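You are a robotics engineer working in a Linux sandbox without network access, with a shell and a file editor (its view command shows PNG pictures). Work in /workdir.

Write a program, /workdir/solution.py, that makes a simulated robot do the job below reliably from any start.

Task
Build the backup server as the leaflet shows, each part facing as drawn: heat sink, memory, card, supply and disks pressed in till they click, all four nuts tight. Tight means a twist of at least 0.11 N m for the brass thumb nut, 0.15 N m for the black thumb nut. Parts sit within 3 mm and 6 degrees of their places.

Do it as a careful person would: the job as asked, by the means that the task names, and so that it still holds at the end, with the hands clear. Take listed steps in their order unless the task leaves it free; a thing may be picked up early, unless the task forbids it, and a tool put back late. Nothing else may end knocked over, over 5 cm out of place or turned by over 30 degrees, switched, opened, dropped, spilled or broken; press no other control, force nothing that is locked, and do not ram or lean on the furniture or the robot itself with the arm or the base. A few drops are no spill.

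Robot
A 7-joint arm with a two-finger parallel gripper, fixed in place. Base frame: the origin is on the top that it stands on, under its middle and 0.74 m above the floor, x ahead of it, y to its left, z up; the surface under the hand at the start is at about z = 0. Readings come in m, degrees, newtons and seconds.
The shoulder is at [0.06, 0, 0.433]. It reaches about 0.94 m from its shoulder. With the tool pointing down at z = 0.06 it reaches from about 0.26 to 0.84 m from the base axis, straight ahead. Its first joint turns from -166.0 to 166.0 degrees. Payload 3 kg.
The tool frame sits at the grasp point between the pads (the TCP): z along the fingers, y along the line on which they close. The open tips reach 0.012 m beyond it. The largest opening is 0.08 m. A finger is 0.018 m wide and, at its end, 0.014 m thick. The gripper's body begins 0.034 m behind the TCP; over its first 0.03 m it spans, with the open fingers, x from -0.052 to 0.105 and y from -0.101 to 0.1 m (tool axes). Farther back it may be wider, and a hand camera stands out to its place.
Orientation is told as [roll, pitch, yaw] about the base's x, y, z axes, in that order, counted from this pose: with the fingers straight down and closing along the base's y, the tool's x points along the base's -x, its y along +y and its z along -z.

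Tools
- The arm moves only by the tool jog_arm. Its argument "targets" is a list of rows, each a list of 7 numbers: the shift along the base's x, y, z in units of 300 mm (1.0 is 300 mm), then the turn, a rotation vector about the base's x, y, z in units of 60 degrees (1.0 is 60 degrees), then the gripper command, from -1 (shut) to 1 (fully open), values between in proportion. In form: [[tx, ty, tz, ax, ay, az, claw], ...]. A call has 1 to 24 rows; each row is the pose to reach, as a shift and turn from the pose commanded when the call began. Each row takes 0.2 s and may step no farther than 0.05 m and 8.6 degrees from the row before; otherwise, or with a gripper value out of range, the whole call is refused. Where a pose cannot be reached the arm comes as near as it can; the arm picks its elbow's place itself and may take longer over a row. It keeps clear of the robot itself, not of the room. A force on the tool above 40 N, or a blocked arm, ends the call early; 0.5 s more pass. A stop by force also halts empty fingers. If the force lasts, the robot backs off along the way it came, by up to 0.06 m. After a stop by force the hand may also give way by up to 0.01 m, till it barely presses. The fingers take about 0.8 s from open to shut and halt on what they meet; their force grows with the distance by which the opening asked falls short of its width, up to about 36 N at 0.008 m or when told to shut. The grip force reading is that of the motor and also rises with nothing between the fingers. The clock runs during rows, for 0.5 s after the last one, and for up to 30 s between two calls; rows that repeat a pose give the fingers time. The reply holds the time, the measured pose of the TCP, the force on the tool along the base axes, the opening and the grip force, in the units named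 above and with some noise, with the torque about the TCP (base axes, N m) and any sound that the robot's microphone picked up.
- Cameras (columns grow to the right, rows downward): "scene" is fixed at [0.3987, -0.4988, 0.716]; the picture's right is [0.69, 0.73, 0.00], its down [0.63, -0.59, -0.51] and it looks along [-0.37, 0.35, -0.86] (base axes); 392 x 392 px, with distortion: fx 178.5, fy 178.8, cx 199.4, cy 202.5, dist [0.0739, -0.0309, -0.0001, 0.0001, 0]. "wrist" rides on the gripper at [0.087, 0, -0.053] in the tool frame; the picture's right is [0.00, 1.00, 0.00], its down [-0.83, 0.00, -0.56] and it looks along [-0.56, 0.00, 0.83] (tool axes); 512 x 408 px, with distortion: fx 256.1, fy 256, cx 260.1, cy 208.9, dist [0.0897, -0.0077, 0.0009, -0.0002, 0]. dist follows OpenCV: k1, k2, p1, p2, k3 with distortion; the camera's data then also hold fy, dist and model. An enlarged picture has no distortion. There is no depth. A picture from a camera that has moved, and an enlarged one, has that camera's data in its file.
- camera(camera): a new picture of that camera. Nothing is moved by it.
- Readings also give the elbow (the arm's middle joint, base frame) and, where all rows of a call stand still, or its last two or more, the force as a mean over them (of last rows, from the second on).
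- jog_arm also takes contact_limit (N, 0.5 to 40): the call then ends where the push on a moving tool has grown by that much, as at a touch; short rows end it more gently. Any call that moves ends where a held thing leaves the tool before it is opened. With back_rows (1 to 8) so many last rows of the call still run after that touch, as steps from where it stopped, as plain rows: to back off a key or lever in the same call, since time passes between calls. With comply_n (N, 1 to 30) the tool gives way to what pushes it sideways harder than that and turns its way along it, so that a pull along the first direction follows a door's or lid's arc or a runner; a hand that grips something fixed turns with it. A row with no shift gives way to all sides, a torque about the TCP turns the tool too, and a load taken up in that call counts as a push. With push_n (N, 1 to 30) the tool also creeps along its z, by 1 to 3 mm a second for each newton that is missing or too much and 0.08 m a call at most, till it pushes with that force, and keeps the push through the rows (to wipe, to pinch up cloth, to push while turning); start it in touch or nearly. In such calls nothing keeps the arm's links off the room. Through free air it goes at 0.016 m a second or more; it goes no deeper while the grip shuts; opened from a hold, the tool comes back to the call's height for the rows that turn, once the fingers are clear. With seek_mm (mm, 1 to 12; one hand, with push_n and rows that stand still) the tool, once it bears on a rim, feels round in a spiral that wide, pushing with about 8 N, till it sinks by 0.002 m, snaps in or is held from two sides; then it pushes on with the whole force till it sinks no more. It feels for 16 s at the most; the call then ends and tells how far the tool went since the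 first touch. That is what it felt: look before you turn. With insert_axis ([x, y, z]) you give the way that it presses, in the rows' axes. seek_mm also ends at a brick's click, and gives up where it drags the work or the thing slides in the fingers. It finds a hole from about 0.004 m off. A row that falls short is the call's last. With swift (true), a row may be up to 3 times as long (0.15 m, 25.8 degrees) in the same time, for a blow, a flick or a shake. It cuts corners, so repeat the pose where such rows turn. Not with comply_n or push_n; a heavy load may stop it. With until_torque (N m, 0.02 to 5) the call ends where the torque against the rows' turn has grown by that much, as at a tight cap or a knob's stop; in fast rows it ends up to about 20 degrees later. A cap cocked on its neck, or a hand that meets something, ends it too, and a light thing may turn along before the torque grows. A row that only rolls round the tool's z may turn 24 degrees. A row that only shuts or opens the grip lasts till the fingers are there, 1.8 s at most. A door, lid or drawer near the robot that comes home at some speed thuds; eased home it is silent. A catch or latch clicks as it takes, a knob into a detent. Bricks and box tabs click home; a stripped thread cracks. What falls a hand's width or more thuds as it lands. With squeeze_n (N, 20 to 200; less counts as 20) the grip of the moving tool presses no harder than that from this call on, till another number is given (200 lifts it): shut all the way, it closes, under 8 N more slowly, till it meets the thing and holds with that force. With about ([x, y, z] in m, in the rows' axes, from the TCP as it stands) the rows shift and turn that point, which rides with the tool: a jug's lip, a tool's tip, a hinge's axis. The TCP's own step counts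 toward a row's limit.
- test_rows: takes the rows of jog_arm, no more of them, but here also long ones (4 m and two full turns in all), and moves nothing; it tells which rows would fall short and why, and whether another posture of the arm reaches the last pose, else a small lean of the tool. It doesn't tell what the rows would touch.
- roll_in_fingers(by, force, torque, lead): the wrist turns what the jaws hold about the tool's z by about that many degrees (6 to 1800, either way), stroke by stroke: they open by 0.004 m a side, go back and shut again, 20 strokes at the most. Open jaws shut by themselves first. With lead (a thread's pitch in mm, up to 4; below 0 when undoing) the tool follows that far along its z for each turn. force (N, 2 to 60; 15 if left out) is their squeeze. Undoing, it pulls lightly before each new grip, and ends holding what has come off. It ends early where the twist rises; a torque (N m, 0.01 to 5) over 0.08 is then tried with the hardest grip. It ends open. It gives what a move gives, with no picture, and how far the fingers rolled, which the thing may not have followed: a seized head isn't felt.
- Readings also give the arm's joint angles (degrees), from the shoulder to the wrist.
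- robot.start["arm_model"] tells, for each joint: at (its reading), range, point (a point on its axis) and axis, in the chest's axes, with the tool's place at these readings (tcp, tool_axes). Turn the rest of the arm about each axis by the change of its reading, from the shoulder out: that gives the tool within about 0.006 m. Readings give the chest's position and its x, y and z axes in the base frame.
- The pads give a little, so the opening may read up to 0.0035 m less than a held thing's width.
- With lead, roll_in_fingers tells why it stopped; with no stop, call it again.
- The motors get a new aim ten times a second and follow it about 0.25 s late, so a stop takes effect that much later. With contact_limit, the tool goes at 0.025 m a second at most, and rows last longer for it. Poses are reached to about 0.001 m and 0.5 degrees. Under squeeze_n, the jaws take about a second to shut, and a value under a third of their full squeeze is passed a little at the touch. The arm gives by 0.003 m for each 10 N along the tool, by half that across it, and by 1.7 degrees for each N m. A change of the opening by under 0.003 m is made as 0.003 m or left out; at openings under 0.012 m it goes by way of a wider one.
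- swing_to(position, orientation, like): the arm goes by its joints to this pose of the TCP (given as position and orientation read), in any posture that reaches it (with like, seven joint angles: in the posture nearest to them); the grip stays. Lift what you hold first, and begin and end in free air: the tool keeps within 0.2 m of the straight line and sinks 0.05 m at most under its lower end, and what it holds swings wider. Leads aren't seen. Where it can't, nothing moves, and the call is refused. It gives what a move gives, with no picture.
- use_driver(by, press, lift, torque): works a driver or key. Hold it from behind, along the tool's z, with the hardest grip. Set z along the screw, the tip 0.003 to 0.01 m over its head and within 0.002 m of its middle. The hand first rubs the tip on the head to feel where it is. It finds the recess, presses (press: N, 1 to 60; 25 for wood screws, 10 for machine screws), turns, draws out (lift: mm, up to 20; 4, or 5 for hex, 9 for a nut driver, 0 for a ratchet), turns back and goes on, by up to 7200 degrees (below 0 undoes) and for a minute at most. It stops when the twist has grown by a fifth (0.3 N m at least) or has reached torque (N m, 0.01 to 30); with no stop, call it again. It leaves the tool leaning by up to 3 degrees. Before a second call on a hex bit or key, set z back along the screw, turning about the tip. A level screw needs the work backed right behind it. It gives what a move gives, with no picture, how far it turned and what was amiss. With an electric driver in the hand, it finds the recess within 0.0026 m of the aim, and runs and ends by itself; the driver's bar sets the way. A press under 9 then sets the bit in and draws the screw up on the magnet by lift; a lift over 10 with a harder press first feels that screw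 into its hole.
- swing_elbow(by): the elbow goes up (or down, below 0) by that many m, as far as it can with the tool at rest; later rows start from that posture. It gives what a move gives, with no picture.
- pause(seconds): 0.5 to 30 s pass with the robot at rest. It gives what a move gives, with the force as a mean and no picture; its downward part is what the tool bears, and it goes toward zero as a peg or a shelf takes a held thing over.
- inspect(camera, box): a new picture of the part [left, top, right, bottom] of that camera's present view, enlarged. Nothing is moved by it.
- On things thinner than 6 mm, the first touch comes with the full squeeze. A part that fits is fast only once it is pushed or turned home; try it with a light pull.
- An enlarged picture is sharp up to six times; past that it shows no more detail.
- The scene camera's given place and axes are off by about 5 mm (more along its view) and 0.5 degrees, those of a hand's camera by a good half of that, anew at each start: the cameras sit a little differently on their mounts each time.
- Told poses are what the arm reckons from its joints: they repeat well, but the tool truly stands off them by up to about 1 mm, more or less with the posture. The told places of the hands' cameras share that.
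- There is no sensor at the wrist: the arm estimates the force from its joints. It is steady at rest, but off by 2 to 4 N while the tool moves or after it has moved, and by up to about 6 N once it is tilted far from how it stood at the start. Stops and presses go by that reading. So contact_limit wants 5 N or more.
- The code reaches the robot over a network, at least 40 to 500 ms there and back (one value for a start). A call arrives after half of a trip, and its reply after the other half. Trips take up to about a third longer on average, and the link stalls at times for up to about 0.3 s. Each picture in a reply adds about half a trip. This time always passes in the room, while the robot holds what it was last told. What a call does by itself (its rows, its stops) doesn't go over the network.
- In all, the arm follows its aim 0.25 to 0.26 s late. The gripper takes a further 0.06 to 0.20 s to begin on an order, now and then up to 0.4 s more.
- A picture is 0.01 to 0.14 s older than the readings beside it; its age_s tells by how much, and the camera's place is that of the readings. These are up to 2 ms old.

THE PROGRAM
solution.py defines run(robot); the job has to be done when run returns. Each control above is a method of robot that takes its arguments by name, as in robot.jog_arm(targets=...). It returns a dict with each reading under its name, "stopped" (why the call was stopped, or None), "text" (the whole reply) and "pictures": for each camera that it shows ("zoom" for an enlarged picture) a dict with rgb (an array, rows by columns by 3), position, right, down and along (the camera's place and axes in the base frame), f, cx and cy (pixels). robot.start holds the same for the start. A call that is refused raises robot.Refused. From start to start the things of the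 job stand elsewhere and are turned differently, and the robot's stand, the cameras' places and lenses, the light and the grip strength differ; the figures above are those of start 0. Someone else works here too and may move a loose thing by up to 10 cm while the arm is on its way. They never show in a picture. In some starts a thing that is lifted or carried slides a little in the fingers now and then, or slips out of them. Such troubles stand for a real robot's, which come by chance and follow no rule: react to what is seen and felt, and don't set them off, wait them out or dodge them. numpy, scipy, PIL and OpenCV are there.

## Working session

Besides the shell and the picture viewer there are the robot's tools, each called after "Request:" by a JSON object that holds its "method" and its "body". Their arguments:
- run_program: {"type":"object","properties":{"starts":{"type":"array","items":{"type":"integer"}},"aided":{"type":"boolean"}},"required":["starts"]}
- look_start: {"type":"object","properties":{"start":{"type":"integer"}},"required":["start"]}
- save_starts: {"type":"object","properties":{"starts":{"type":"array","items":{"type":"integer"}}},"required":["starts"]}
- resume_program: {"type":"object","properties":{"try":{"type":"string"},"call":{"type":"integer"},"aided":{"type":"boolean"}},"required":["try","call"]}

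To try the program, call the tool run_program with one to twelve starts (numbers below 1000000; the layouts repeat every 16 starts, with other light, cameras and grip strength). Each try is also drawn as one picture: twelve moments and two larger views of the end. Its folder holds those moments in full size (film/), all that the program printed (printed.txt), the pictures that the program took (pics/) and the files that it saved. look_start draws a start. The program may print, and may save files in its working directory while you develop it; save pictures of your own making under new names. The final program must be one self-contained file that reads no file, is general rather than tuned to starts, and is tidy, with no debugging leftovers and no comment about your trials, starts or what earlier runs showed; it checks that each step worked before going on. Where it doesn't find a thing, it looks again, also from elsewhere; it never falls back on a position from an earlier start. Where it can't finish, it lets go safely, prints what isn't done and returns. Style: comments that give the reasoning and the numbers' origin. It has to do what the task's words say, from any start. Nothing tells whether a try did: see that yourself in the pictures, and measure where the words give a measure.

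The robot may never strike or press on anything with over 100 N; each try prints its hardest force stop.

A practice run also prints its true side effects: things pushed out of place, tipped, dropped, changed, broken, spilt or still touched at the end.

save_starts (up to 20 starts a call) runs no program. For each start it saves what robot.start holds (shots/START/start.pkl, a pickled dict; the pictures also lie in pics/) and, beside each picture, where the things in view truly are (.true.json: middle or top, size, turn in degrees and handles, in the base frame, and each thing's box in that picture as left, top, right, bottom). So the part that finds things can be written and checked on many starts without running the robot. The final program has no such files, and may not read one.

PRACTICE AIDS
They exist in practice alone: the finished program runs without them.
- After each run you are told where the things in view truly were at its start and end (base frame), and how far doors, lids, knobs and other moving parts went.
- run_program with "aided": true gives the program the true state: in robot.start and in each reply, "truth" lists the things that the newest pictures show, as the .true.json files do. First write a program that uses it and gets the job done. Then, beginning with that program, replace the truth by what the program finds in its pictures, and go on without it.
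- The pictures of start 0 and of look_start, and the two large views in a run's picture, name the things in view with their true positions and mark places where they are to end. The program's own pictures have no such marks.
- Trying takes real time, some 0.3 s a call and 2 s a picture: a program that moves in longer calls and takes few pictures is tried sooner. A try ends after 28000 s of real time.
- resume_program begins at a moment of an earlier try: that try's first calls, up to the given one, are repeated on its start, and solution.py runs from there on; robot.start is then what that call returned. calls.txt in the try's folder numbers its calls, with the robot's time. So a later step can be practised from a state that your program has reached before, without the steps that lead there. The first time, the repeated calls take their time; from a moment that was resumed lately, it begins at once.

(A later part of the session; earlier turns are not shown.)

```bash
cd /workdir; cat src/50_handling.py
```

```text
# ---------------------------------------------------------------------------------------------------------------------
# Handling: picking a part up and bringing it to its place
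# ---------------------------------------------------------------------------------------------------------------------

# Where each part is gripped: a point in its frame (mm), the closing line's yaw (0 is along y) and its width there (mm).
# The tips reach 6 mm past the point, which keeps them clear of the rims and neighbours at the part's place.
DISK_HOLDS = [((18, 0, 108), 90, 29.4), ((0, 0, 88), 90, 69.7)]
HOLDS = {BOARD: [((*CHIPSET, 12), 0, 22), ((*CHIPSET, 22.5), 90, 22)],
         BRASS_NUT: [((0, 0, 17), 0, 17.5)],
         PROCESSOR: [((0, 0, 7.8), yaw, 33.8) for yaw in (0, 90)],
         HEAT_SINK: [((0, 0, 23), yaw, 46) for yaw in (0, 90)],
         MEMORY: [((0, 0, 21), 90, 68)],
         CARD: [((0, -12, 36), 90, 13.8), ((0, 0, 35), 0, 44)],
         SUPPLY: [((0, 0, z), 0, 43.3) for z in (27, 33)],  # the higher one keeps the palm off a leaflet that is close
         FAN: [((0, 0, 40), 90, 15), ((0, 0, 39), 0, 50)],
         DISKS["blue"]: DISK_HOLDS, DISKS["orange"]: DISK_HOLDS,
         BAR: [((0, 0, 8), 90, 16)],
         BLACK_NUT: [((0, 0, 16), 0, 22.5)]}
PAD_POINT = 6 * MM  # beyond the TCP
# Close to the robot's foot only narrow ranges of lean fit, so the small leans come in fine steps.
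LEANS = sorted({*range(-132, 133, 12), *range(-52, 53, 4)})
ROUGH_LEANS = (0, 12, -12, 20, -20, 30, 38, 42, -36, 52, -52, 66)
ROUGH_DEPTHS = np.array([17, 14, 12, 10, 8.5, 7, 6, 5, 4, 3, 2]) * MM  # below the part's top; the deepest clear one counts
WIDEST = 0.073  # what the fingers can take with some play
PLAY, RELEASE = 9 * MM, 5 * MM  # the fingers open this much wider than the part, to take it and to let it go
HOVER = 12 * MM  # a part is lined up this far above where it first meets its seat
BACK = Pose(-0.05 * Z)  # drawn back like this from a grip, the camera has a good view of the part
MAT_LEVEL = Boxes.of([(-1000, 1000, -1000, 1000, -100, MAT / MM)])
CARRY_FLOOR = Boxes.of([(-1000, 1000, -1000, 1000, -100, 50)])  # room for a low thing that someone has moved


class Grip:
    """The tool's pose in a part's frame, and the width there."""

    def __init__(self, tool, width, cost=0.0, square=None):
        self.tool, self.width, self.cost = tool, width, cost
        self.square = square  # for a rough grip: the tool's pose if the pads turn the part square to them

    def opening(self, play):
        return min(self.width + play, FULL_OPENING)


def grips(kind):
    """All grips on a kind of part, the straight and deep ones first."""
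    found = []
    for rank, (point, yaw, width) in enumerate(HOLDS[kind]):
        for turn, lean, back in itertools.product(range(0, 360, 180 if kind.period else 15), LEANS, (0, 1.5, 3, 4.5)):
            tool = Pose(np.array(point) * MM, tool_turn(yaw + turn, lean)) @ Pose(-(PAD_POINT + back * MM) * Z)
            bite = kind.shape.high[2] - min((tool @ (np.array([x, 0, 12]) * MM))[2] for x in (-9, 9))
            if abs(lean) > 45 or bite > 0.0035:  # how far the deeper corner of a tip gets below the part's top
                found.append(Grip(tool, width * MM, 0.2 * rank + 0.15 * back + 0.8 * bool(lean) + abs(lean) / 60))
    room = HAND.gaps(*stack([grip.tool for grip in found]), kind.hull)
    return sorted((grip for grip, gap in zip(found, room) if gap > 0.002), key=lambda grip: grip.cost)


def rough_grips(thing, obstacles):
    """Grips from above on a part however it lies, good enough to move it or to turn it over."""
    kind, R, found = thing.kind, thing.pose.R, []
    up = np.argmax(abs(R[2]))
    first, upward = np.eye(3)[(up + 1) % 3], np.eye(3)[up] * np.sign(R[2, up])
    is_round = kind.period == 0 and up == 2
    for turn in range(0, 360, 15 if is_round else 90):
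        # In the part's frame: along the pads, along the closing line, and up.
        axes = np.stack([first, np.cross(upward, first), upward], 1) @ rot(2, turn)
        low, high = np.array([kind.shape.extent(axis) for axis in axes.T]).T
        size, roll = high - low, math.degrees(math.asin(R[2] @ axes[:, 1]))
        # Where room is short the hand may come askew, or level over a part that slants.
        skews = [0 * Z] + [angle * Z for angle in (15, -15, 30, -30) if not is_round] + [-roll * X] * (3 < abs(roll) < 25)
        for skew, lean, aside in itertools.product(skews, ROUGH_LEANS, (0, -0.27, 0.27)):
            angle = math.radians(norm(skew))
            width = size[1] / math.cos(angle) + min(0.018, size[0 if skew[2] else 2]) * math.tan(angle)
            if width > WIDEST:
                continue
            # The tips' lowest corner goes to some depth, and the middle of what the pads then cover goes on the spot.
            turned, corner = tool_turn(0, lean), np.array([-9 * np.sign(lean), 0, 12]) * MM
            inwards, sunk = turned @ (PAD_POINT * Z - corner), size[1] / 2 * abs(math.sin(math.radians(skew[0])))
            depths = ROUGH_DEPTHS[ROUGH_DEPTHS < size[2] + 0.004]
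            spot = (low + high) / 2 + aside * size * X
            tips = spot - np.minimum(1, np.minimum(depths, size[2]) / 2 / inwards[2])[:, None] * inwards
            tips[:, 2] = high[2] - depths - sunk
            squares = [Pose(R=axes) @ Pose(tip - turned @ corner, turned) for tip in tips]
            tools = [nudged(Pose(), Pose(axes @ spot, axes), np.r_[0, 0, 0, skew]) @ square for square in squares]
            clear = fingers(min(width + PLAY, FULL_OPENING)).gaps(*stack([thing.pose @ t for t in tools]), obstacles, 0.003)
            i = np.argmax(clear > 0.0012)
            if clear[i] > 0.0012 and HAND.gaps(*stack([tools[i]]), kind.hull)[0] > 0.002:
                shallow = max(0, 1 - depths[i] / min(size[2] - 0.001, 0.01))
                cost = 1.8 + abs(lean) / 60 + 1.5 * abs(aside) + 2 * shallow + norm(skew) ** 0.5 / 4
                found.append(Grip(tools[i], width, cost, squares[i]))
    return found


def quarter_turns(kind, turn):
    """How many turns about a closing line bring a part upright from a rest. Upside down counts as the worst."""
    up = np.argmax(abs(turn[2]))
    if up == 2:
        return 0 if turn[2, 2] > 0 else 3
    return 1 if (kind.shape.high - kind.shape.low)[1 - up] < WIDEST else 2


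def alike(kind, pose):
    """All poses in which a part looks as it does in this one."""
    return [pose @ at(0, 0, 0, yaw) for yaw in range(0, 360, kind.period or 15)]


class Handler:
    def __init__(self, scene):
        self.scene, self.arm = scene, scene.arm
        self.held = self.grip = self.taken = None  # `taken` is the tool's pose on the part when it last moved there
        self.grips = {kind: grips(kind) for kind in KINDS}
        self.rough = None, []  # the pose that rough grips were last worked out for, and those grips
        self.bench = None  # the place that the mainboard came from: flat, free and easy to reach
        self.intent, self.failures = None, []  # the tool's pose that is being worked at, and those that did not work out

    def rough_grips(self, thing):
        if self.rough[0] is not thing.pose:
            # The ground that a part lies on counts, even where no mat is known.
            ground = Boxes.of([span(thing.middle / MM, 120, 120, -50, min(thing.lowest, MAT) / MM - 0.3)])
            self.rough = thing.pose, rough_grips(thing, Boxes.join([self.scene.obstacles(thing), ground]))
        return self.rough[1]

    def ease(self, tool, clearance, rise=0.05):
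        """How comfortably the tool gets to a pose and away again: up to 2, and below 0 where it cannot."""
        if tool.R[2, 2] > -0.35 or clearance.to_things([tool]) < 0.001 or HAND.gaps(*stack([tool]), MAT_LEVEL)[0] < 0.002:
            return -1
        above, back = tool.shifted(rise * Z), tool @ BACK
        way = line(tool, above) + line(tool, back)
        gap = min(clearance.to_things(way), 0.5 * clearance.to_body(way) + 0.001)
        room = clearance.joint_room([tool, above]) if gap > 0.001 else 0
        failed = sum(math.exp(-(norm(turn_between(other.R, tool.R)) / 12) ** 2)
                     for other in self.failures if norm(other.t - tool.t) < 0.02)
        return (min(gap / 0.006, 1) + min(room / 12, 1)) * 0.35 ** failed if room > 2 else -1

    def is_reached(self, tools, hover, clearance):
        """The costly checks: a way in to these poses, and the arm's own word where they are close to its body."""
        way = next(clearance.ways_out([hover, *tools]), None)
        nearer = [tool.shifted(0.002 * unit((SHOULDER - tool.t) * [1, 1, 0])) for tool in tools]
        return way is not None and all(clearance.to_body([tool]) > 0.015 or self.arm.can_reach(tool, clearance.opening)
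                                       for tool in nearer + line(hover, way[0], 0.03))

    def choose(self, thing, goals, entry, roughly):
        """The best grip with the best of the goals for it, or None if no grip suits both the part and a goal."""
        obstacles, known = self.scene.obstacles(thing), {}
        options = sorted(self.grips[thing.kind] + (self.rough_grips(thing) if roughly else []), key=lambda grip: grip.cost)
        # A part that looks the same when turned round is still best left facing as it came.
        goal_costs = [norm(turn_between(thing.pose.R, goal.R)) / (150 if thing.kind.period else 900) for goal in goals]

        def key(tool, opening):
            return tuple(np.round(np.r_[tool.t * 200, tool.R.ravel() * 5, opening * 100], 1) + 0)

        def ease(tool, opening, rise):
            if key(tool, opening) not in known:
                known[key(tool, opening)] = self.ease(tool, Clearance(obstacles, opening), rise)
            return known[key(tool, opening)]

        def holds_up(grip, tool, play, hover):
            clearance = self.travelling(thing, grip, grip.opening(play))
            if not self.is_reached([tool], tool.shifted(hover * Z), clearance):
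                known[key(tool, clearance.opening)] = -1
            return known[key(tool, clearance.opening)] > 0

        for _ in range(25):
            best, choice = -math.inf, None
            for grip in options:
                if 6 - grip.cost - min(goal_costs) < best:
                    break
                tool = thing.pose @ grip.tool
                here = ease(tool, grip.opening(PLAY), 0.05)
                merit = here - grip.cost - norm(turn_between(self.arm.aim.R, tool.R)) / 900
                for goal, cost in zip(goals, goal_costs) if here > 0 else ():
                    there = ease(goal @ grip.tool, grip.opening(RELEASE), entry + 0.03) if merit + 4 - cost > best else -1
                    if there > 0 and merit + 2 * there - cost > best:
                        best, choice = merit + 2 * there - cost, (grip, goal)
            if not choice:
                return None
            grip, goal = choice
            LOG("choose", thing.kind.name, best, "cost", grip.cost, "width", grip.width / MM, "lean", round(math.degrees(math.asin(0.999999 * grip.tool.R[2, 0]))), "yaw", round(Pose(R=goal.R @ grip.tool.R @ DOWN).yaw), len(known))
            if (holds_up(grip, thing.pose @ grip.tool, PLAY, 0.02)
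                    and holds_up(grip, goal @ grip.tool, RELEASE, entry + HOVER)):
                return choice
        return None

    def travelling(self, *carrying):
        """The clearance for longer moves, as things are now or with a given thing, grip and opening."""
        thing, grip, opening = carrying or (self.held, self.grip, self.arm.opening)
        load = thing and thing.kind.hull.placed(grip.tool.inv)
        return Clearance(Boxes.join([self.scene.obstacles(thing), CARRY_FLOOR]), opening, load)

    def rise(self):
        self.arm.rise(self.travelling())

    def come_over(self, hover, *onward):
        """Travels to open air near a pose and comes in to it, in a posture that can go on through further poses."""
        self.intent, clearance = onward[0], self.travelling()
        for above, outside in itertools.islice(clearance.ways_out([hover, *onward]), 3):
            if self.arm.travel([outside, above, hover, *onward], clearance):
                break
        else:
            raise Hindered("found no clear way to " + np.array2string(hover.t, precision=3))
        if not self.held:
            self.arm.go(above, hover)
            return
        self.arm.go(above)
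        # The part may have slid down in the fingers on its way, and then it touches early.
        if self.arm.follow([hover], step=0.005, contact_limit=TOUCH):
            self.arm.go(self.arm.aim.shifted(min(HOVER, above.t[2] - self.arm.aim.t[2]) * Z))

    def pick(self, thing, goals, entry, roughly=False):
        """Picks a part up with a grip that also suits one of the goals; returns that goal, or None if no grip does."""
        arm, scene, kind = self.arm, self.scene, thing.kind
        seen_from_afar = False
        for _ in range(4):
            choice = self.choose(thing, goals, entry, roughly)
            if not choice:
                return None
            grip, goal = choice
            arm.set_opening(grip.opening(PLAY))
            planned = thing.pose @ grip.tool
            self.come_over(planned @ BACK, planned)
            if not scene.refresh(thing) and not seen_from_afar:
                seen_from_afar = scene.look_again(thing)
                if not seen_from_afar:
                    scene.lose(thing)
                    raise Trouble("the " + kind.name + " is no longer where it was")
                continue
            tool = thing.pose @ grip.tool
            LOG("pick", kind.name, "off plan", (tool.t - planned.t) / MM, turn_between(planned.R, tool.R))
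            if (norm(tool.t - planned.t) < 0.01 and norm(turn_between(planned.R, tool.R)) < 8
                    and self.ease(tool.shifted(0.001 * Z), Clearance(scene.obstacles(thing), arm.opening)) > 0):
                break
            self.rise()
        else:
            raise Hindered("the " + kind.name + " is not seen the same way twice")
        self.take(thing, grip)
        self.rise()
        return goal

    def take(self, thing, grip):
        """Brings the open fingers round a part, shuts them and lifts it a little."""
        arm, tool, is_rough = self.arm, thing.pose @ grip.tool, grip.square is not None
        arm.settle(tool @ Pose(-0.02 * Z))
        # A part that lies flat offers so little that the tips go down till they touch the ground.
        to_ground = 0.003 * Z * (is_rough and thing.middle[2] - thing.lowest < 0.004)
        if arm.shift(tool.t - arm.pose.t - to_ground, step=0.004, contact_limit=TOUCH) and norm(tool.t - arm.pose.t) > 0.003:
            self.leave(thing, grip, "the fingers met something beside the ")
        arm.set_opening(0)
        LOG("  gripped", arm.width / MM, (arm.pose.t - tool.t) / MM)
        # The pads give by up to 3.5 mm. In a rough grip the part may turn, and be caught by any narrower spot.
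        if not (0.002 if is_rough else grip.width - 0.0045) < arm.width < grip.width + 0.003:
< truncated 22 characters >(thing, grip, "the fingers did not close on the ")
        self.bench = self.bench or thing.flattened()[0].pose
        self.held, self.taken, arm.has_lost_load = thing, thing.pose.inv @ arm.pose, False
        self.grip = Grip(self.taken, arm.width + 0.001 if is_rough else grip.width)
        if arm.shift(0.025 * Z, step=0.005, **{"contact_limit": 2 * TOUCH} if is_rough else {}):
            self.shed(True)
            raise Hindered("the " + thing.kind.name + " does not come free")
        thing.level, thing.views = None, []
        self.check_load()
        if is_rough and not self.find_in_fingers(grip.tool.inv @ grip.square):
            self.shed(True)
            raise Hindered("the " + thing.kind.name + " is not seen in the fingers")

    def leave(self, thing, grip, reason):
        """Draws back from a part that is not as it seemed, and that therefore has to be found anew."""
        self.arm.set_opening(grip.opening(PLAY))
        self.back_off()
        self.scene.lose(thing)
        raise Hindered(reason + thing.kind.name)

    def find_in_fingers(self, squaring):
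        """Measures a part in a rough grip, for the pads may have turned it square to them; returns whether it could."""
        kind, pads, tool = self.held.kind, self.taken @ Pose(PAD_POINT * Z), self.arm.pose
        view = self.scene.close_up(self.held_pose() @ kind.shape.corners, 0.018, self.held)
        guesses = [(0, tool @ (self.taken @ Pose().towards(squaring, share)).inv) for share in (0, 0.5, 1)]
        # A small part may also have spun round between them, which is believed only if it fits clearly better.
        for yaw, slide in itertools.product(range(-90, 91, 30), (0, -0.005, 0.005)) if kind.shape.radius < 0.04 else ():
            point = tool @ (PAD_POINT * Z)
            guesses.append((0.06, Pose(point + slide * tool.R[:, 0], rot(2, yaw)) @ guesses[2][1].shifted(-point)))
        found = [self.scene.measure(kind, guess, [view], (1.5, 1.5, 1.5, 3, 3, 4), pads) for _, guess in guesses]
        pose, sureness = found[np.argmax([fitted[1] - doubt for fitted, (doubt, _) in zip(found, guesses)])]
        LOG("  rough", view.name, [round(float(f[1]), 2) for f in found], (self.held_pose().inv @ pose).t / MM, turn_between(self.held_pose().R, pose.R))
        if sureness > 0.4:
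            self.grip.tool = self.taken = pose.inv @ tool
        return sureness > 0.3

    def held_pose(self):
        return self.arm.pose @ self.grip.tool.inv

    def has_dropped(self):
        return self.held is not None and (self.arm.has_lost_load
                                          or self.arm.width < min(self.grip.width - 0.006, self.grip.width / 2))

    def check_load(self):
        if self.has_dropped():
            raise Trouble("the " + self.held.kind.name + " slipped out")

    def look_at_load(self, in_doubt=False):
        """Measures how the part sits in the fingers now; returns whether it could."""
        self.check_load()
        thing, kind, pads = self.held, self.held.kind, self.taken @ Pose(PAD_POINT * Z)
        before = thing.pose = self.arm.pose @ self.taken.inv
        view = self.scene.close_up(before @ kind.shape.corners, 0.018, thing)
        pose, sureness = self.scene.measure(kind, before, [view], (0.7, 0.7, 0.5, 0.7, 0.8, 1.1), pads)
        LOG("  load", view.name, sureness, (before.inv @ pose).t / MM, turn_between(np.eye(3), (before.inv @ pose).R))
        # Between the pads a part can only slide in their plane (mm) and turn about the closing line.
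        slides = itertools.product((0, -6, 6), (0, 5, 10, 15, 20, -5), (0, -10, 10, -20, 20))
        to_beat, in_sight = sureness + 0.06, view.cover(kind.shape, before) + 0.01
        for x, z, turn in slides if in_doubt or sureness < 0.58 else [(0, 0, 0)]:
            guess = nudged(before, pads, np.array([x * MM, 0, z * MM, 0, turn, 0]))
            slid, share = self.scene.measure(kind, guess, [view], (3, 1.2, 3, 1.5, 5, 2.5), pads)
            merit = share * min(1, 0.1 + view.cover(kind.shape, slid) / in_sight) - 0.002 * norm(slid.t - before.t) / MM
            if merit > max(to_beat, 0.4):
                pose, sureness, to_beat, self.taken = slid, share, merit, slid.inv @ self.arm.pose
                LOG("  slid", sureness, (before.inv @ pose).t / MM, turn_between(np.eye(3), (before.inv @ pose).R))
        # The distance from the camera shows only in the part's size, with its edges placed to some 0.3 mm. Within that
        # doubt the part is taken to have slid down (by some 2 mm) rather than sideways (0.4 mm) since it was picked.
        sight, moved = pose @ pads.t - view.camera.t, pose @ pads.t - before @ pads.t
        doubt, weights = 0.3 * MM * norm(sight) / kind.shape.radius, unit(sight) / (np.array([0.4, 0.4, 2]) * MM) ** 2
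        error = moved @ weights / (unit(sight) @ weights + doubt ** -2)
        LOG("  depth", error / MM, doubt / MM)
        if abs(error) < 2.5 * doubt:
            pose = pose.shifted(-error * unit(sight))
        if sureness > 0.35:
            thing.pose, self.grip = pose, Grip(pose.inv @ self.arm.pose, self.grip.width)
        return sureness > 0.35

    def ease_with_load(self, goals, entry):
        """The goal that suits the present grip best, and its ease."""
        clearance = Clearance(self.scene.obstacles(self.held), self.grip.opening(RELEASE))
        return max(((self.ease(goal @ self.grip.tool, clearance, entry + 0.03), goal) for goal in goals),
                   key=lambda option: option[0], default=(-1, None))

    def feel_in(self, goal):
        """Lets a part that stands on a rim feel for its hole; returns how far it then stays above a pose."""
        self.arm.run_rows([self.arm.aim] * 4, push_n=9, seek_mm=4, insert_axis=[0, 0, -1])
        LOG("  felt", (self.held_pose().t - goal.t) / MM, self.arm.force, self.arm.reply["text"][-230:].replace("\n", " "))
        self.check_load()
        return (self.held_pose().t - goal.t)[2]

    def lower(self, goal, beyond):
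        """Lowers the held part till it touches or is a little beyond a pose; returns how far it stays above that."""
        way = (self.held_pose().t - goal.t)[2] + beyond
        self.arm.shift(-way * Z, step=0.002 if way < 0.035 else 0.004, contact_limit=TOUCH)
        self.check_load()
        LOG("  lowered", (self.held_pose().t - goal.t) / MM, self.arm.force)
        return (self.held_pose().t - goal.t)[2]

    def back_off(self):
        """Draws the hand back along the fingers, as far as it goes."""
        if not self.arm.follow([self.arm.aim @ Pose(-0.02 * Z)], 0.005):
            self.arm.follow([self.arm.aim @ BACK @ Pose(0.02 * Z)])

    def release(self):
        self.held.pose = self.held_pose()
        self.held = None
        self.arm.set_opening(self.grip.opening(RELEASE))
        self.back_off()

    def set_down(self, goal, entry):
        """Sets the held part down for a new grip; `entry` is the depth of the holder there, if any."""
        thing, tool = self.held, goal @ self.grip.tool
        self.come_over(tool.shifted((entry + HOVER) * Z), tool)
        self.look_at_load()
        self.arm.settle((goal @ self.grip.tool).shifted((entry + 0.006) * Z), self.grip.tool.inv.t)
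        short = self.lower(goal, 0.004)
        if entry and short > 0.004:
            short = self.feel_in(goal)
        if short > (0.004 if entry else 0.008):
            self.arm.shift(HOVER * Z, step=0.005)
            raise Hindered("the " + thing.kind.name + " does not come down where it should")
        self.release()
        thing.level = Thing(thing.kind, goal).lowest
        self.rise()

    def stopovers(self, thing):
        """Where to set a part down for a better grip, as poses and their entry: righted if possible, else as it lies."""
        kind, scene = thing.kind, self.scene
        others = [other for other in scene.things if other is not thing]

        def free(poses):
            taken = Boxes.join([other.hull for other in others + scene.fixtures if other.kind is not HOLDERS.get(kind)])
            return list(itertools.compress(poses, kind.hull.gaps(*stack([p.shifted(0.004 * Z) for p in poses]), taken) > 0.002))

        holders = [pose for holder in scene.fixtures if holder.kind is HOLDERS.get(kind) for pose in alike(kind, holder.pose)]
        if holders:
            yield free(holders), HOLDERS[kind].shape.high[2]
        # With a small part, the hand turned on its side only clears the table if the part rests on something tall.
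        tops = [other.pose @ (other.kind.shape.high * Z) for other in others
                if other.kind in (SUPPLY, HEAT_SINK) and other.pose.tilt < 8 and kind.shape.radius < 0.04]
        spots = [self.bench @ (x * X) for x in (0, 0.04, -0.04) if self.bench]
        spots = [spot for spot in spots if all(norm((other.middle - spot)[:2]) > 0.04 for other in others)][:1]
        lying, thin = thing.flattened()[0].pose.R, kind in (MEMORY, CARD)  # thin parts do not stand on an edge
        turns = [RESTS[rest] for rest in kind.rests
                 if quarter_turns(kind, RESTS[rest]) < quarter_turns(kind, lying) and not thin]
        turns = sorted(turns, key=lambda turn: quarter_turns(kind, turn)) + [lying] * bool(not thin or abs(lying[2, 2]) < 0.5)
        for turn, point in itertools.product(turns, tops + spots if thin else spots + tops):
            resting = [Thing(kind, Pose(R=rot(2, yaw) @ turn)) for yaw in range(0, 360, 15)]
            yield free([part.pose.shifted(point - [*part.middle[:2], part.lowest]) for part in resting]), 0

    def put_back(self):
        """Gets rid of the held part, at a stopover if the grip allows it."""
        self.held.pose = self.held_pose()
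        for poses, entry in self.stopovers(self.held):
            ease, goal = self.ease_with_load(poses, entry)
            if ease > 0:
                try:
                    return self.set_down(goal, entry)
                except Hindered:
                    self.check_load()
        self.shed()

    def shed(self, right_here=False):
        """Lowers the load till it touches, on the bench if it can, and lets go. How it then lies has to be seen anew."""
        if self.bench and not right_here:
            turn = tool_turn(math.degrees(math.atan2(self.bench.t[1], self.bench.t[0])))
            self.arm.travel([Pose(self.bench.t + z * Z, turn) for z in (0.22, 0.03)], self.travelling())
        self.arm.shift(-self.arm.pose.t * Z, step=0.004, contact_limit=TOUCH)
        self.scene.lose(self.held)
        self.grip.width = self.arm.width + 0.01
        self.release()
        self.rise()

    def shoves(self, thing):
        """Ways to move a part with the shut fingers, most useful first: the tool's point, its way and if it is on top."""
        hull, obstacles, options = thing.kind.hull, Boxes.join([self.scene.obstacles(thing), PLATE]), []
        points, turns = thing.hull.lattice(0.004), np.array([tool_turn(yaw) for yaw in range(0, 360, 45)])
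        top = points[norm((points - thing.middle)[:, :2]) < 0.012, 2].max(initial=thing.middle[2])
        for way in rot(2, np.arange(0, 360, 20)) @ X:
            # Raised a little, so that what it lies on does not count, the part must not run into anything.
            shifts = np.arange(0, 0.061, 0.005)[:, None] * way
            gaps = hull.gaps(*stack([thing.pose.shifted(shift + 0.003 * Z) for shift in shifts]), obstacles)
            for shift in shifts[np.minimum.accumulate(gaps) > min(gaps[0], 0.001) - 0.002][3::3]:
                # What counts is the room that the open hand would have round it then.
                origins = np.tile(thing.middle + shift + 0.01 * Z, (len(turns), 1))
                room = np.minimum(*Clearance(obstacles, FULL_OPENING).gaps(origins, turns)).clip(-0.01, 0.008).mean()
                merit = room + 0.03 * norm(shift) + 0.001 * self.arm.random.random()
                behind = thing.middle + way * (((points - thing.middle) @ way).min() - 0.02)
                options += [(merit, np.r_[behind[:2], z + 0.012], shift + 0.006 * way, False)
                            for z in (thing.lowest + 0.0015, thing.middle[2])]
                options.append((merit - 0.003, np.r_[thing.middle[:2], top + 0.016], shift, True))
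        return [option[1:] for option in sorted(options, key=lambda option: -option[0])]

    def shove(self, thing):
        """Pushes a part that cannot be gripped, or drags it by its top, to where there is more room, if it can."""
        arm, everything, others = self.arm, Clearance(self.scene.obstacles(), 0), Clearance(self.scene.obstacles(thing), 0)
        for (point, way, on_top), lean, yaw in itertools.product(self.shoves(thing), (0, 25), range(0, 360, 30)):
            tool = Pose(point, tool_turn(yaw, lean))
            if (others.to_things(line(tool, tool.shifted(way))) > 0.001 and self.ease(tool, everything) > 0.6
                    and self.ease(tool.shifted(way), others) > 0.3):
                break
        else:
            return
        LOG("shove", thing.kind.name, point / MM, way / MM, on_top, lean, yaw)
        arm.set_opening(0)
        self.come_over(tool.shifted(0.02 * Z), tool, tool.shifted(way))
        self.scene.lose(thing)
        arm.follow([tool.shifted(-0.012 * Z * on_top)], step=0.004, contact_limit=TOUCH)
        stopped = arm.shift(way, step=0.004, **{"push_n": 7} if on_top else {"contact_limit": 2 * TOUCH})
        LOG("  shoved", arm.pose.t / MM, arm.force, stopped)
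        arm.shift(0.02 * Z - 0.004 * unit(way) * (not on_top), step=0.005)
        raise Trouble("the " + thing.kind.name + " had to be moved to get a grip on it")

    def fetch(self, thing, goals, entry):
        """Gets a part into the fingers in a grip that suits one of the goals, setting it down in between if need be."""
        if thing.views and thing.attempts % 4 == 0:  # a fallen part that has defied three tries is moved
            self.shove(thing)
        visited = []
        for _ in range(5):
            goal = self.pick(thing, goals, entry)
            if goal:
                return goal
            visited.append(Thing(thing.kind, thing.pose))
            for poses, depth in self.stopovers(thing):
                poses = [pose for pose in poses if not any(
                    norm(pose @ thing.kind.shape.middle - before.middle) < 0.01
                    and norm(turn_between(pose.R, before.pose.R)) < 55 for before in visited)]
                stopover = poses and self.pick(thing, poses, depth, True)
                if stopover and self.ease_with_load([stopover], depth)[0] < 0:
                    raise Trouble("the " + thing.kind.name + " has turned in the fingers")
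                if stopover:
                    self.set_down(stopover, depth)
                    break
            else:
                break
        self.shove(thing)
        self.scene.lose(thing)
        raise Trouble("no grip suits the " + thing.kind.name)
```

```bash
cd /workdir; cat src/60_building.py src/70_main.py
```

```text
# ---------------------------------------------------------------------------------------------------------------------
# Building, in the leaflet's order
# ---------------------------------------------------------------------------------------------------------------------

ATTEMPTS = 16  # at each step
PITCH = {BRASS_NUT: 0.8 * MM, BLACK_NUT: 1 * MM}  # M5 and M6
TIGHT = {BRASS_NUT: 0.11, BLACK_NUT: 0.15}  # N m, from the task
TORQUE_DOUBT = 0.16  # N m; the arm's estimate wanders by up to this much


class Step:
    """A part's seat in the frame of its base. `entry` is how far above that it first meets a rim or stud, and `slack`
    how far above it a light push leaves it (mm)."""

    def __init__(self, kind, base, place, height, entry, slack=0, clicks=False):
        self.kind, self.base, self.seat = kind, base, at(*place, height)
        self.entry, self.slack, self.clicks = entry * MM, slack * MM, clicks
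        self.thing, self.done = None, False
        self.to_turn = 0  # for a nut on its stud: the degrees that it has yet to go, by reckoning


def leaflet_steps():
    return ([Step(BOARD, CHASSIS, BOARD_PLACE, STANDOFF, 15)]
            + [Step(BRASS_NUT, BOARD, hole, BOARD_TOP, 12, 5) for hole in HOLES]
            + [Step(PROCESSOR, BOARD, SOCKET, BOARD_TOP, 12, 0.8)]  # the fingertips come to rest on the socket's rim
            + [Step(HEAT_SINK, BOARD, SOCKET, BOARD_TOP + 6, 6, 2, True)]
            + [Step(MEMORY, BOARD, slot, BOARD_TOP, 7, 8, True) for slot in MEMORY_SLOTS]
            + [Step(CARD, BOARD, CARD_SLOT, BOARD_TOP, 7, 7, True), Step(SUPPLY, CHASSIS, SUPPLY_PLACE, FLOOR, 14, 2, True)]
            + [Step(FAN, CHASSIS, place, FLOOR, 24) for place in FAN_PLACES]
            + [Step(DISKS[colour], CHASSIS, bay, FLOOR, 55, 3, True) for colour, bay in zip(DISK_ORDER, BAYS)]
            + [Step(BAR, CHASSIS, (POSTS[0][0], 0), SHOULDER_OF_POST, 22.3)]
            + [Step(BLACK_NUT, CHASSIS, post, SHOULDER_OF_POST + 10.2, 12.1, 6.2) for post in POSTS])


class Builder(Handler):
    def __init__(self, scene):
        super().__init__(scene)
        self.steps, self.base_is_lost = leaflet_steps(), False

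    def base(self, step):
        return next(thing for thing in self.scene.things if thing.kind is step.base)

    def seat(self, step):
        return self.base(step).pose @ step.seat

    def look_at_base(self, step):
        """Measures the chassis or the board round a seat, and moves all that is built so far along with it."""
        base, scene = self.base(step), self.scene
        view = scene.close_up(self.seat(step).t[None], 0.045 + step.kind.shape.radius)
        near, far = (fit(base.kind.shape, base.pose, [view], (shift, shift, 0.7, 0.2, 0.2, shift / 3), Pose(step.seat.t))
                     for shift in (1.5, 5))
        pose, sureness = far if far[1] > near[1] + 0.05 else near
        LOG("  base", view.name, near[1], far[1], ((pose @ step.seat).t - self.seat(step).t) / MM, turn_between(base.pose.R, pose.R))
        if sureness < 0.33:
            self.base_is_lost = True
            raise Hindered("the " + base.kind.name + " is not seen where it was")
        scene.move_build(pose @ base.pose.inv)

    def press(self, step):
        """Pushes the held part in, ever harder, till it clicks and stays so when the fingers open."""
        arm = self.arm
        # Even a part that has clicked by itself gets a push, for any pull before the fingers open may undo the catch.
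        for push in (12, 20, 28, 30, 30):
            arm.run_rows([arm.aim] * 6, push_n=push, insert_axis=[0, 0, -1])
            LOG("  pushed", push, (self.held_pose().t - self.seat(step).t) / MM, arm.force, arm.heard)
            self.check_load()
            if arm.has_clicked:
                arm.set_opening(self.grip.opening(RELEASE))
                if arm.has_clicked:
                    return True
                arm.set_opening(0)
        return False

    def insert(self, step, facing, again):
        """Lines the held part up over its seat and puts it in; returns whether it went home."""
        arm, taken = self.arm, self.taken
        if not self.look_at_load(again):
            raise Hindered("the " + step.kind.name + " is not seen in the fingers")
        self.look_at_base(step)
        goal = self.seat(step) @ facing
        if taken is not self.taken and self.ease_with_load([goal], step.entry)[0] < 0:
            raise Hindered("the " + step.kind.name + " has slid in the fingers")
        arm.settle((goal @ self.grip.tool).shifted((step.entry + 0.004) * Z), self.grip.tool.inv.t)
        arm.heard = ""
        short, allowed = self.lower(goal, 0.002), step.slack + (0.003 if step.clicks else 0.002)
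        if not arm.has_clicked and (short > allowed or again and step.clicks):
            short = self.feel_in(goal)
        return short < allowed and (not step.clicks or self.press(step))

    def put_in(self, step):
        arm, scene, kind = self.arm, self.scene, step.kind
        goals = alike(kind, self.seat(step))
        if self.held:
            ease, goal = self.ease_with_load(goals, step.entry)
            if ease < 0.25:  # as good as that is a pose that has failed twice
                self.put_back()
        if not self.held:
            if kind in scene.missing():
                scene.find_again(kind, [self.seat(other) for other in self.steps if not other.thing
                                        and {other.kind, kind} <= ({kind} if kind not in DISKS.values() else {*DISKS.values()})])
            # A part that lies at the seat or has been dropped may be in the way of the others, so it goes first.
            # Then come those that stand upright, which leaves more room to turn the others over.
            choices = sorted(scene.loose(kind), key=lambda thing: (norm(thing.pose.t - goals[0].t) > 0.05,
                                                                   thing.attempts // 2, not thing.views, thing.pose.tilt > 45))
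            choices[0].attempts += 1
            goal = self.fetch(choices[0], goals, step.entry)
        thing, facing, tool = self.held, self.seat(step).inv @ goal, goal @ self.grip.tool
        hover = tool.shifted((step.entry + HOVER) * Z)
        self.come_over(hover, tool)
        for again in (False, True, True):
            if self.insert(step, facing, again):
                break
            arm.go(arm.aim.shifted((hover.t - arm.aim.t) * Z), step=0.005)
        else:
            raise Hindered("the " + kind.name + " does not go in")
        self.release()
        thing.pose = (self.seat(step) @ facing).shifted(step.slack * Z * (kind in PITCH))
        if step.clicks and not arm.has_clicked:
            raise Trouble("the " + kind.name + " came loose again")
        self.confirm(step, thing)
        self.rise()

    def confirm(self, step, thing):
        """Looks whether a part that was just let go sits in its place; if not, it counts as loose again."""
        scene, on_seat = self.scene, self.seat(step).inv @ thing.pose
        for again in (False, True):
            if again:  # a catch that takes may jolt the whole chassis aside
                scene.go_look(thing.middle, 0.25, (5, 15))
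                self.look_at_base(step)
                thing.pose = self.seat(step) @ on_seat
            view = scene.close_up(thing.pose @ step.kind.shape.corners, 0.012)
            pose, sureness = scene.measure(step.kind, thing.pose, [view], (1.2, 1.2, 0.5, 0.5, 0.5, 2))
            LOG("  seated", view.name, sureness, (thing.pose.inv @ pose).t / MM, turn_between(thing.pose.R, pose.R))
            # The socket leaves the processor 2 mm each way; farther off, it lies on the rim.
            if sureness > 0.4 and abs((thing.pose.inv @ pose).t).max() < ((1.4, 2.1)[again] if step.kind is PROCESSOR else 2.6) * MM:
                break
        else:
            raise Trouble("the " + step.kind.name + " does not sit right")
        thing.pose, thing.fitted, step.thing = pose, True, thing
        if step.kind in PITCH:
            step.to_turn = max(step.slack, (pose.t - self.seat(step).t)[2] - 0.0005) / PITCH[step.kind] * 360

    def stroke_room(self, nut, grip, clearance):
        """How far (degrees) the hand can turn a nut back and forth from a grip, up to 60 each way."""
        angles = np.arange(0, 61, 2)
        free = []
        for side in SIDES:
            things, body = clearance.gaps(*stack([nut @ at(0, 0, 0, side * angle) @ grip.tool for angle in angles]))
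            free.append(np.argmin(np.r_[(things > 0.0015) & (body > 0.002), False]) - 1)
        return 2 * min(free)

    def turning_grip(self, nut, way, clearance):
        """The grip that allows the longest strokes on a nut with some way to go down, and half their length."""
        best, choice, down = -math.inf, None, nut.pose.shifted(-way * Z)
        for grip in self.grips[nut.kind]:
            if 5 - grip.cost / 2 < best:
                break
            room = self.stroke_room(down, grip, clearance) if grip.tool.R[2, 2] < -0.6 else 0
            tool = nut.pose @ grip.tool
            cost = grip.cost / 2 + norm(turn_between(self.arm.aim.R, tool.R)) / 900

            def merit(ease):
                return 3 * math.log(room, 60) + ease - cost

            ease = self.ease(tool, clearance) if room >= 8 and merit(2) > best else -1
            while room >= 8 and ease > 0 and merit(ease) > best:
                tools = [tool] + [down @ at(0, 0, 0, side * room) @ grip.tool for side in (1, 0, -1)]
                if clearance.joint_room(tools) > 3 and self.is_reached(tools, tool @ BACK, self.travelling(None, None, clearance.opening)):
                    best, choice = merit(ease), (grip, room)
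                    break
                room *= 0.7
        if not choice:
            raise Trouble("no room to turn the " + nut.kind.name)
        LOG("turning", best, "cost", choice[0].cost, "lean", round(math.degrees(math.asin(0.999999 * choice[0].tool.R[2, 0]))), "yaw", round(Pose(R=nut.pose.R @ choice[0].tool.R @ DOWN).yaw), "room", choice[1])
        return choice

    def way_to_go(self, step):
        """Measures a nut on its stud; returns how far it is above its seat."""
        nut = step.thing
        self.look_at_base(step)
        view = self.scene.close_up(nut.pose @ nut.kind.shape.corners, 0.012)
        pose, sureness = self.scene.measure(nut.kind, nut.pose, [view], (0.8, 0.8, 2, 0.05, 0.05, 0.05))
        LOG("  nut", view.name, sureness, (pose.t - self.seat(step).t) / MM)
        if sureness < 0.35:
            raise Hindered("the " + nut.kind.name + " is not seen on its stud")
        nut.pose = pose
        return max((pose.t - self.seat(step).t)[2], 0)

    def strokes(self, nut, grip, room, way):
        """Takes a nut and gives it a series of strokes; yields how far each went and whether it ended by torque."""
        arm, opening = self.arm, self.arm.opening

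        def tool(angle, height=0.0):
            return nut.pose @ Pose(height * Z, rot(2, angle)) @ grip.tool

        def arc(first, last, height=0.0):
            return [tool(angle, height) for angle in np.linspace(first, last, 2 + int(abs(last - first) / 8.4))]

        arm.settle(tool(0) @ Pose(-0.015 * Z))
        angle = 0
        try:
            if arm.follow([tool(0).shifted(arm.aim.t - arm.pose.t)], step=0.004, contact_limit=TOUCH):
                raise Hindered("the fingers met something beside the " + nut.kind.name)
            for _ in range(16):  # then it is time to look again, for the chassis may creep
                back = [arm.aim] + arc(angle, room) + [tool(room)] * 2  # open, turn back, wait, shut
                stopped = arm.run_rows(back, [opening] * (len(back) - 1) + [0])
                angle = -turn_between(arm.pose.R, tool(0).R)[2]
                if stopped:  # letting go of a nut under strain can jolt the arm
                    arm.set_opening(opening)
                    continue
                if abs(arm.width - grip.width) > 0.004:
                    raise Hindered("the fingers did not close on the " + nut.kind.name)
                before = arm.pose
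                stopped = arm.run_rows(arc(room, -room, -0.0005)[1:], until_torque=TIGHT[nut.kind] + TORQUE_DOUBT)
                stroke, by_torque = -turn_between(before.R, arm.pose.R)[2], "torque" in (stopped or "")
                LOG("   ", 0, round(stroke), arm.reply["wrist_torque"][2], arm.force, arm.width / MM, stopped and stopped[:60])
                sunk = min(stroke / 360 * PITCH[nut.kind], way)
                angle, way, nut.pose = angle - stroke, way - sunk, nut.pose.shifted(-sunk * Z)
                if stopped and not by_torque and stroke < room:
                    raise Hindered("the arm stopped in a stroke: " + stopped)
                yield stroke, by_torque
        finally:
            arm.set_opening(opening)
            arm.run_rows(arc(angle, 0))
            self.back_off()

    def tighten(self, step):
        """Runs a nut down stroke by stroke, till it resists with well over the twist that is asked."""
        nut, opening = step.thing, self.grips[step.kind][0].opening(7 * MM)
        way = max((nut.pose.t - self.seat(step).t)[2], 0)
        nut.pose = Pose(nut.pose.t, rot(2, nut.pose.yaw))
        grip, room = self.turning_grip(nut, way, Clearance(self.scene.obstacles(nut), opening))
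        tools = [nut.pose @ Pose(height * Z, rot(2, angle)) @ grip.tool
                 for height, angle in ((0, 0), (0, room), (0, -room), (-way, -room), (-way, room))]
        self.arm.set_opening(opening)
        self.come_over(tools[0] @ BACK, *tools)
        stops = []

        def is_tight():
            # The torque reading is noisy, so it is believed only once the whole thread has been run down, and when it
            # cuts six of eight strokes short. Failing that, the pads are left to slip on the seated nut for two turns,
            # which at the full squeeze takes 0.15 N m or more on a brass nut and 0.2 N m or more on a black one.
            return step.to_turn < (-60 if sum(stops[-8:]) >= 6 else -720)

        while not is_tight():
            count = len(stops)
            with contextlib.closing(self.strokes(nut, grip, room, self.way_to_go(step))) as series:
                for stroke, by_torque in series:
                    step.to_turn -= max(stroke, 15)
                    stops.append(by_torque and stroke < 40)
                    if is_tight():
                        break
            if len(stops) == count:
                raise Hindered("the hand cannot turn about the " + nut.kind.name)
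        way = self.way_to_go(step)
        if way > 0.001 and self.scene.go_look(nut.middle, 0.24, (35, 25)):  # a height shows best from the side
            way = self.way_to_go(step) - 0.0003
        if way > 0.001:
            step.to_turn = way / PITCH[nut.kind] * 360
            raise Trouble("the " + nut.kind.name + " is not down on its seat yet")
        self.rise()

    def review(self):
        """Looks over the finished server, one half at a time; returns the steps whose parts are not seen in place."""
        scene, wrong = self.scene, []
        for side in SIDES:
            steps = [step for step in self.steps if side * (scene.chassis.pose.inv @ step.thing.middle)[0] > 0]
            scene.go_look(scene.chassis.pose @ (np.array([side * 75, 0, 50]) * MM), 0.27)
            self.look_at_base(steps[0])
            for step in steps:
                thing, shape = step.thing, step.kind.shape
                view = scene.close_up(thing.pose @ shape.corners, 0.012)
                if view.cover(shape, thing.pose) > 0.3:
                    pose, sureness = scene.measure(step.kind, thing.pose, [view], (1.5, 1.5, 1, 0.5, 0.5, 2))
                    miss = pose @ shape.middle - self.seat(step) @ shape.middle
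                    LOG("  review", thing.kind.name, view.name, sureness, miss / MM)
                    if sureness < 0.25 or norm(miss) > 0.004:  # the 3 mm that are allowed, and the doubt of one picture
                        wrong.append(step)
        return wrong

    def recover(self):
        """Gets the hand clear after trouble, and takes in what has changed."""
        if self.has_dropped():
            self.held.pose = self.held_pose()
            self.arm.set_opening(0)
            self.arm.has_lost_load = False
        if self.has_dropped() and self.arm.width > 0.001:  # the fingers have caught it again by some narrower spot
            self.shed(norm((self.arm.pose.t - self.intent.t)[:2]) < 0.01)
        elif self.has_dropped():
            self.scene.lose(self.held)
            self.held = None
        self.rise()
        if self.base_is_lost:
            if self.held:
                self.put_back()
            self.scene.move_build(self.scene.find_chassis()[0] @ self.scene.chassis.pose.inv)
            self.base_is_lost = False

    def give_up(self):
        """Puts down what the hand holds and gets it clear."""
        try:
            self.recover()
            if self.held:
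                self.put_back()
        except (Trouble, self.arm.robot.Refused) as trouble:
            print("The hand may not be clear:", trouble)

    def do(self, step):
        for attempt in range(ATTEMPTS):
            try:
                if attempt:
                    self.recover()
                if not step.thing:
                    self.put_in(step)
                if step.kind in PITCH:
                    self.tighten(step)
                step.done = True
                return
            except Lost:
                raise
            except (Trouble, self.arm.robot.Refused) as trouble:
                print(f"{step.kind.name}: {trouble}")
                LOG("TROUBLE", _calls[0], trouble)
                if isinstance(trouble, Hindered) and self.intent and not self.has_dropped():
                    self.failures.append(self.intent)
        raise Trouble("gave up on the " + step.kind.name)


def run(robot):
    scene = Scene(Arm(robot))
    builder, doubtful = Builder(scene), []
    steps = builder.steps
    try:
        for look in (scene.set_up, scene.survey):
            try:
                look()
            except (Trouble, robot.Refused) as trouble:
                print("Looking once more:", trouble)
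                look()
        for step in steps:
            builder.do(step)
        doubtful = builder.review()
    except (Trouble, robot.Refused) as trouble:
        print("Stopped:", trouble)
        builder.give_up()
    left = [step.kind.name for step in steps if not step.done]
    print("Not done: " + ", ".join(left) if left else "The server is built.")
    if doubtful:
        print("Not seen in place at the end: " + ", ".join(step.kind.name for step in doubtful))
```

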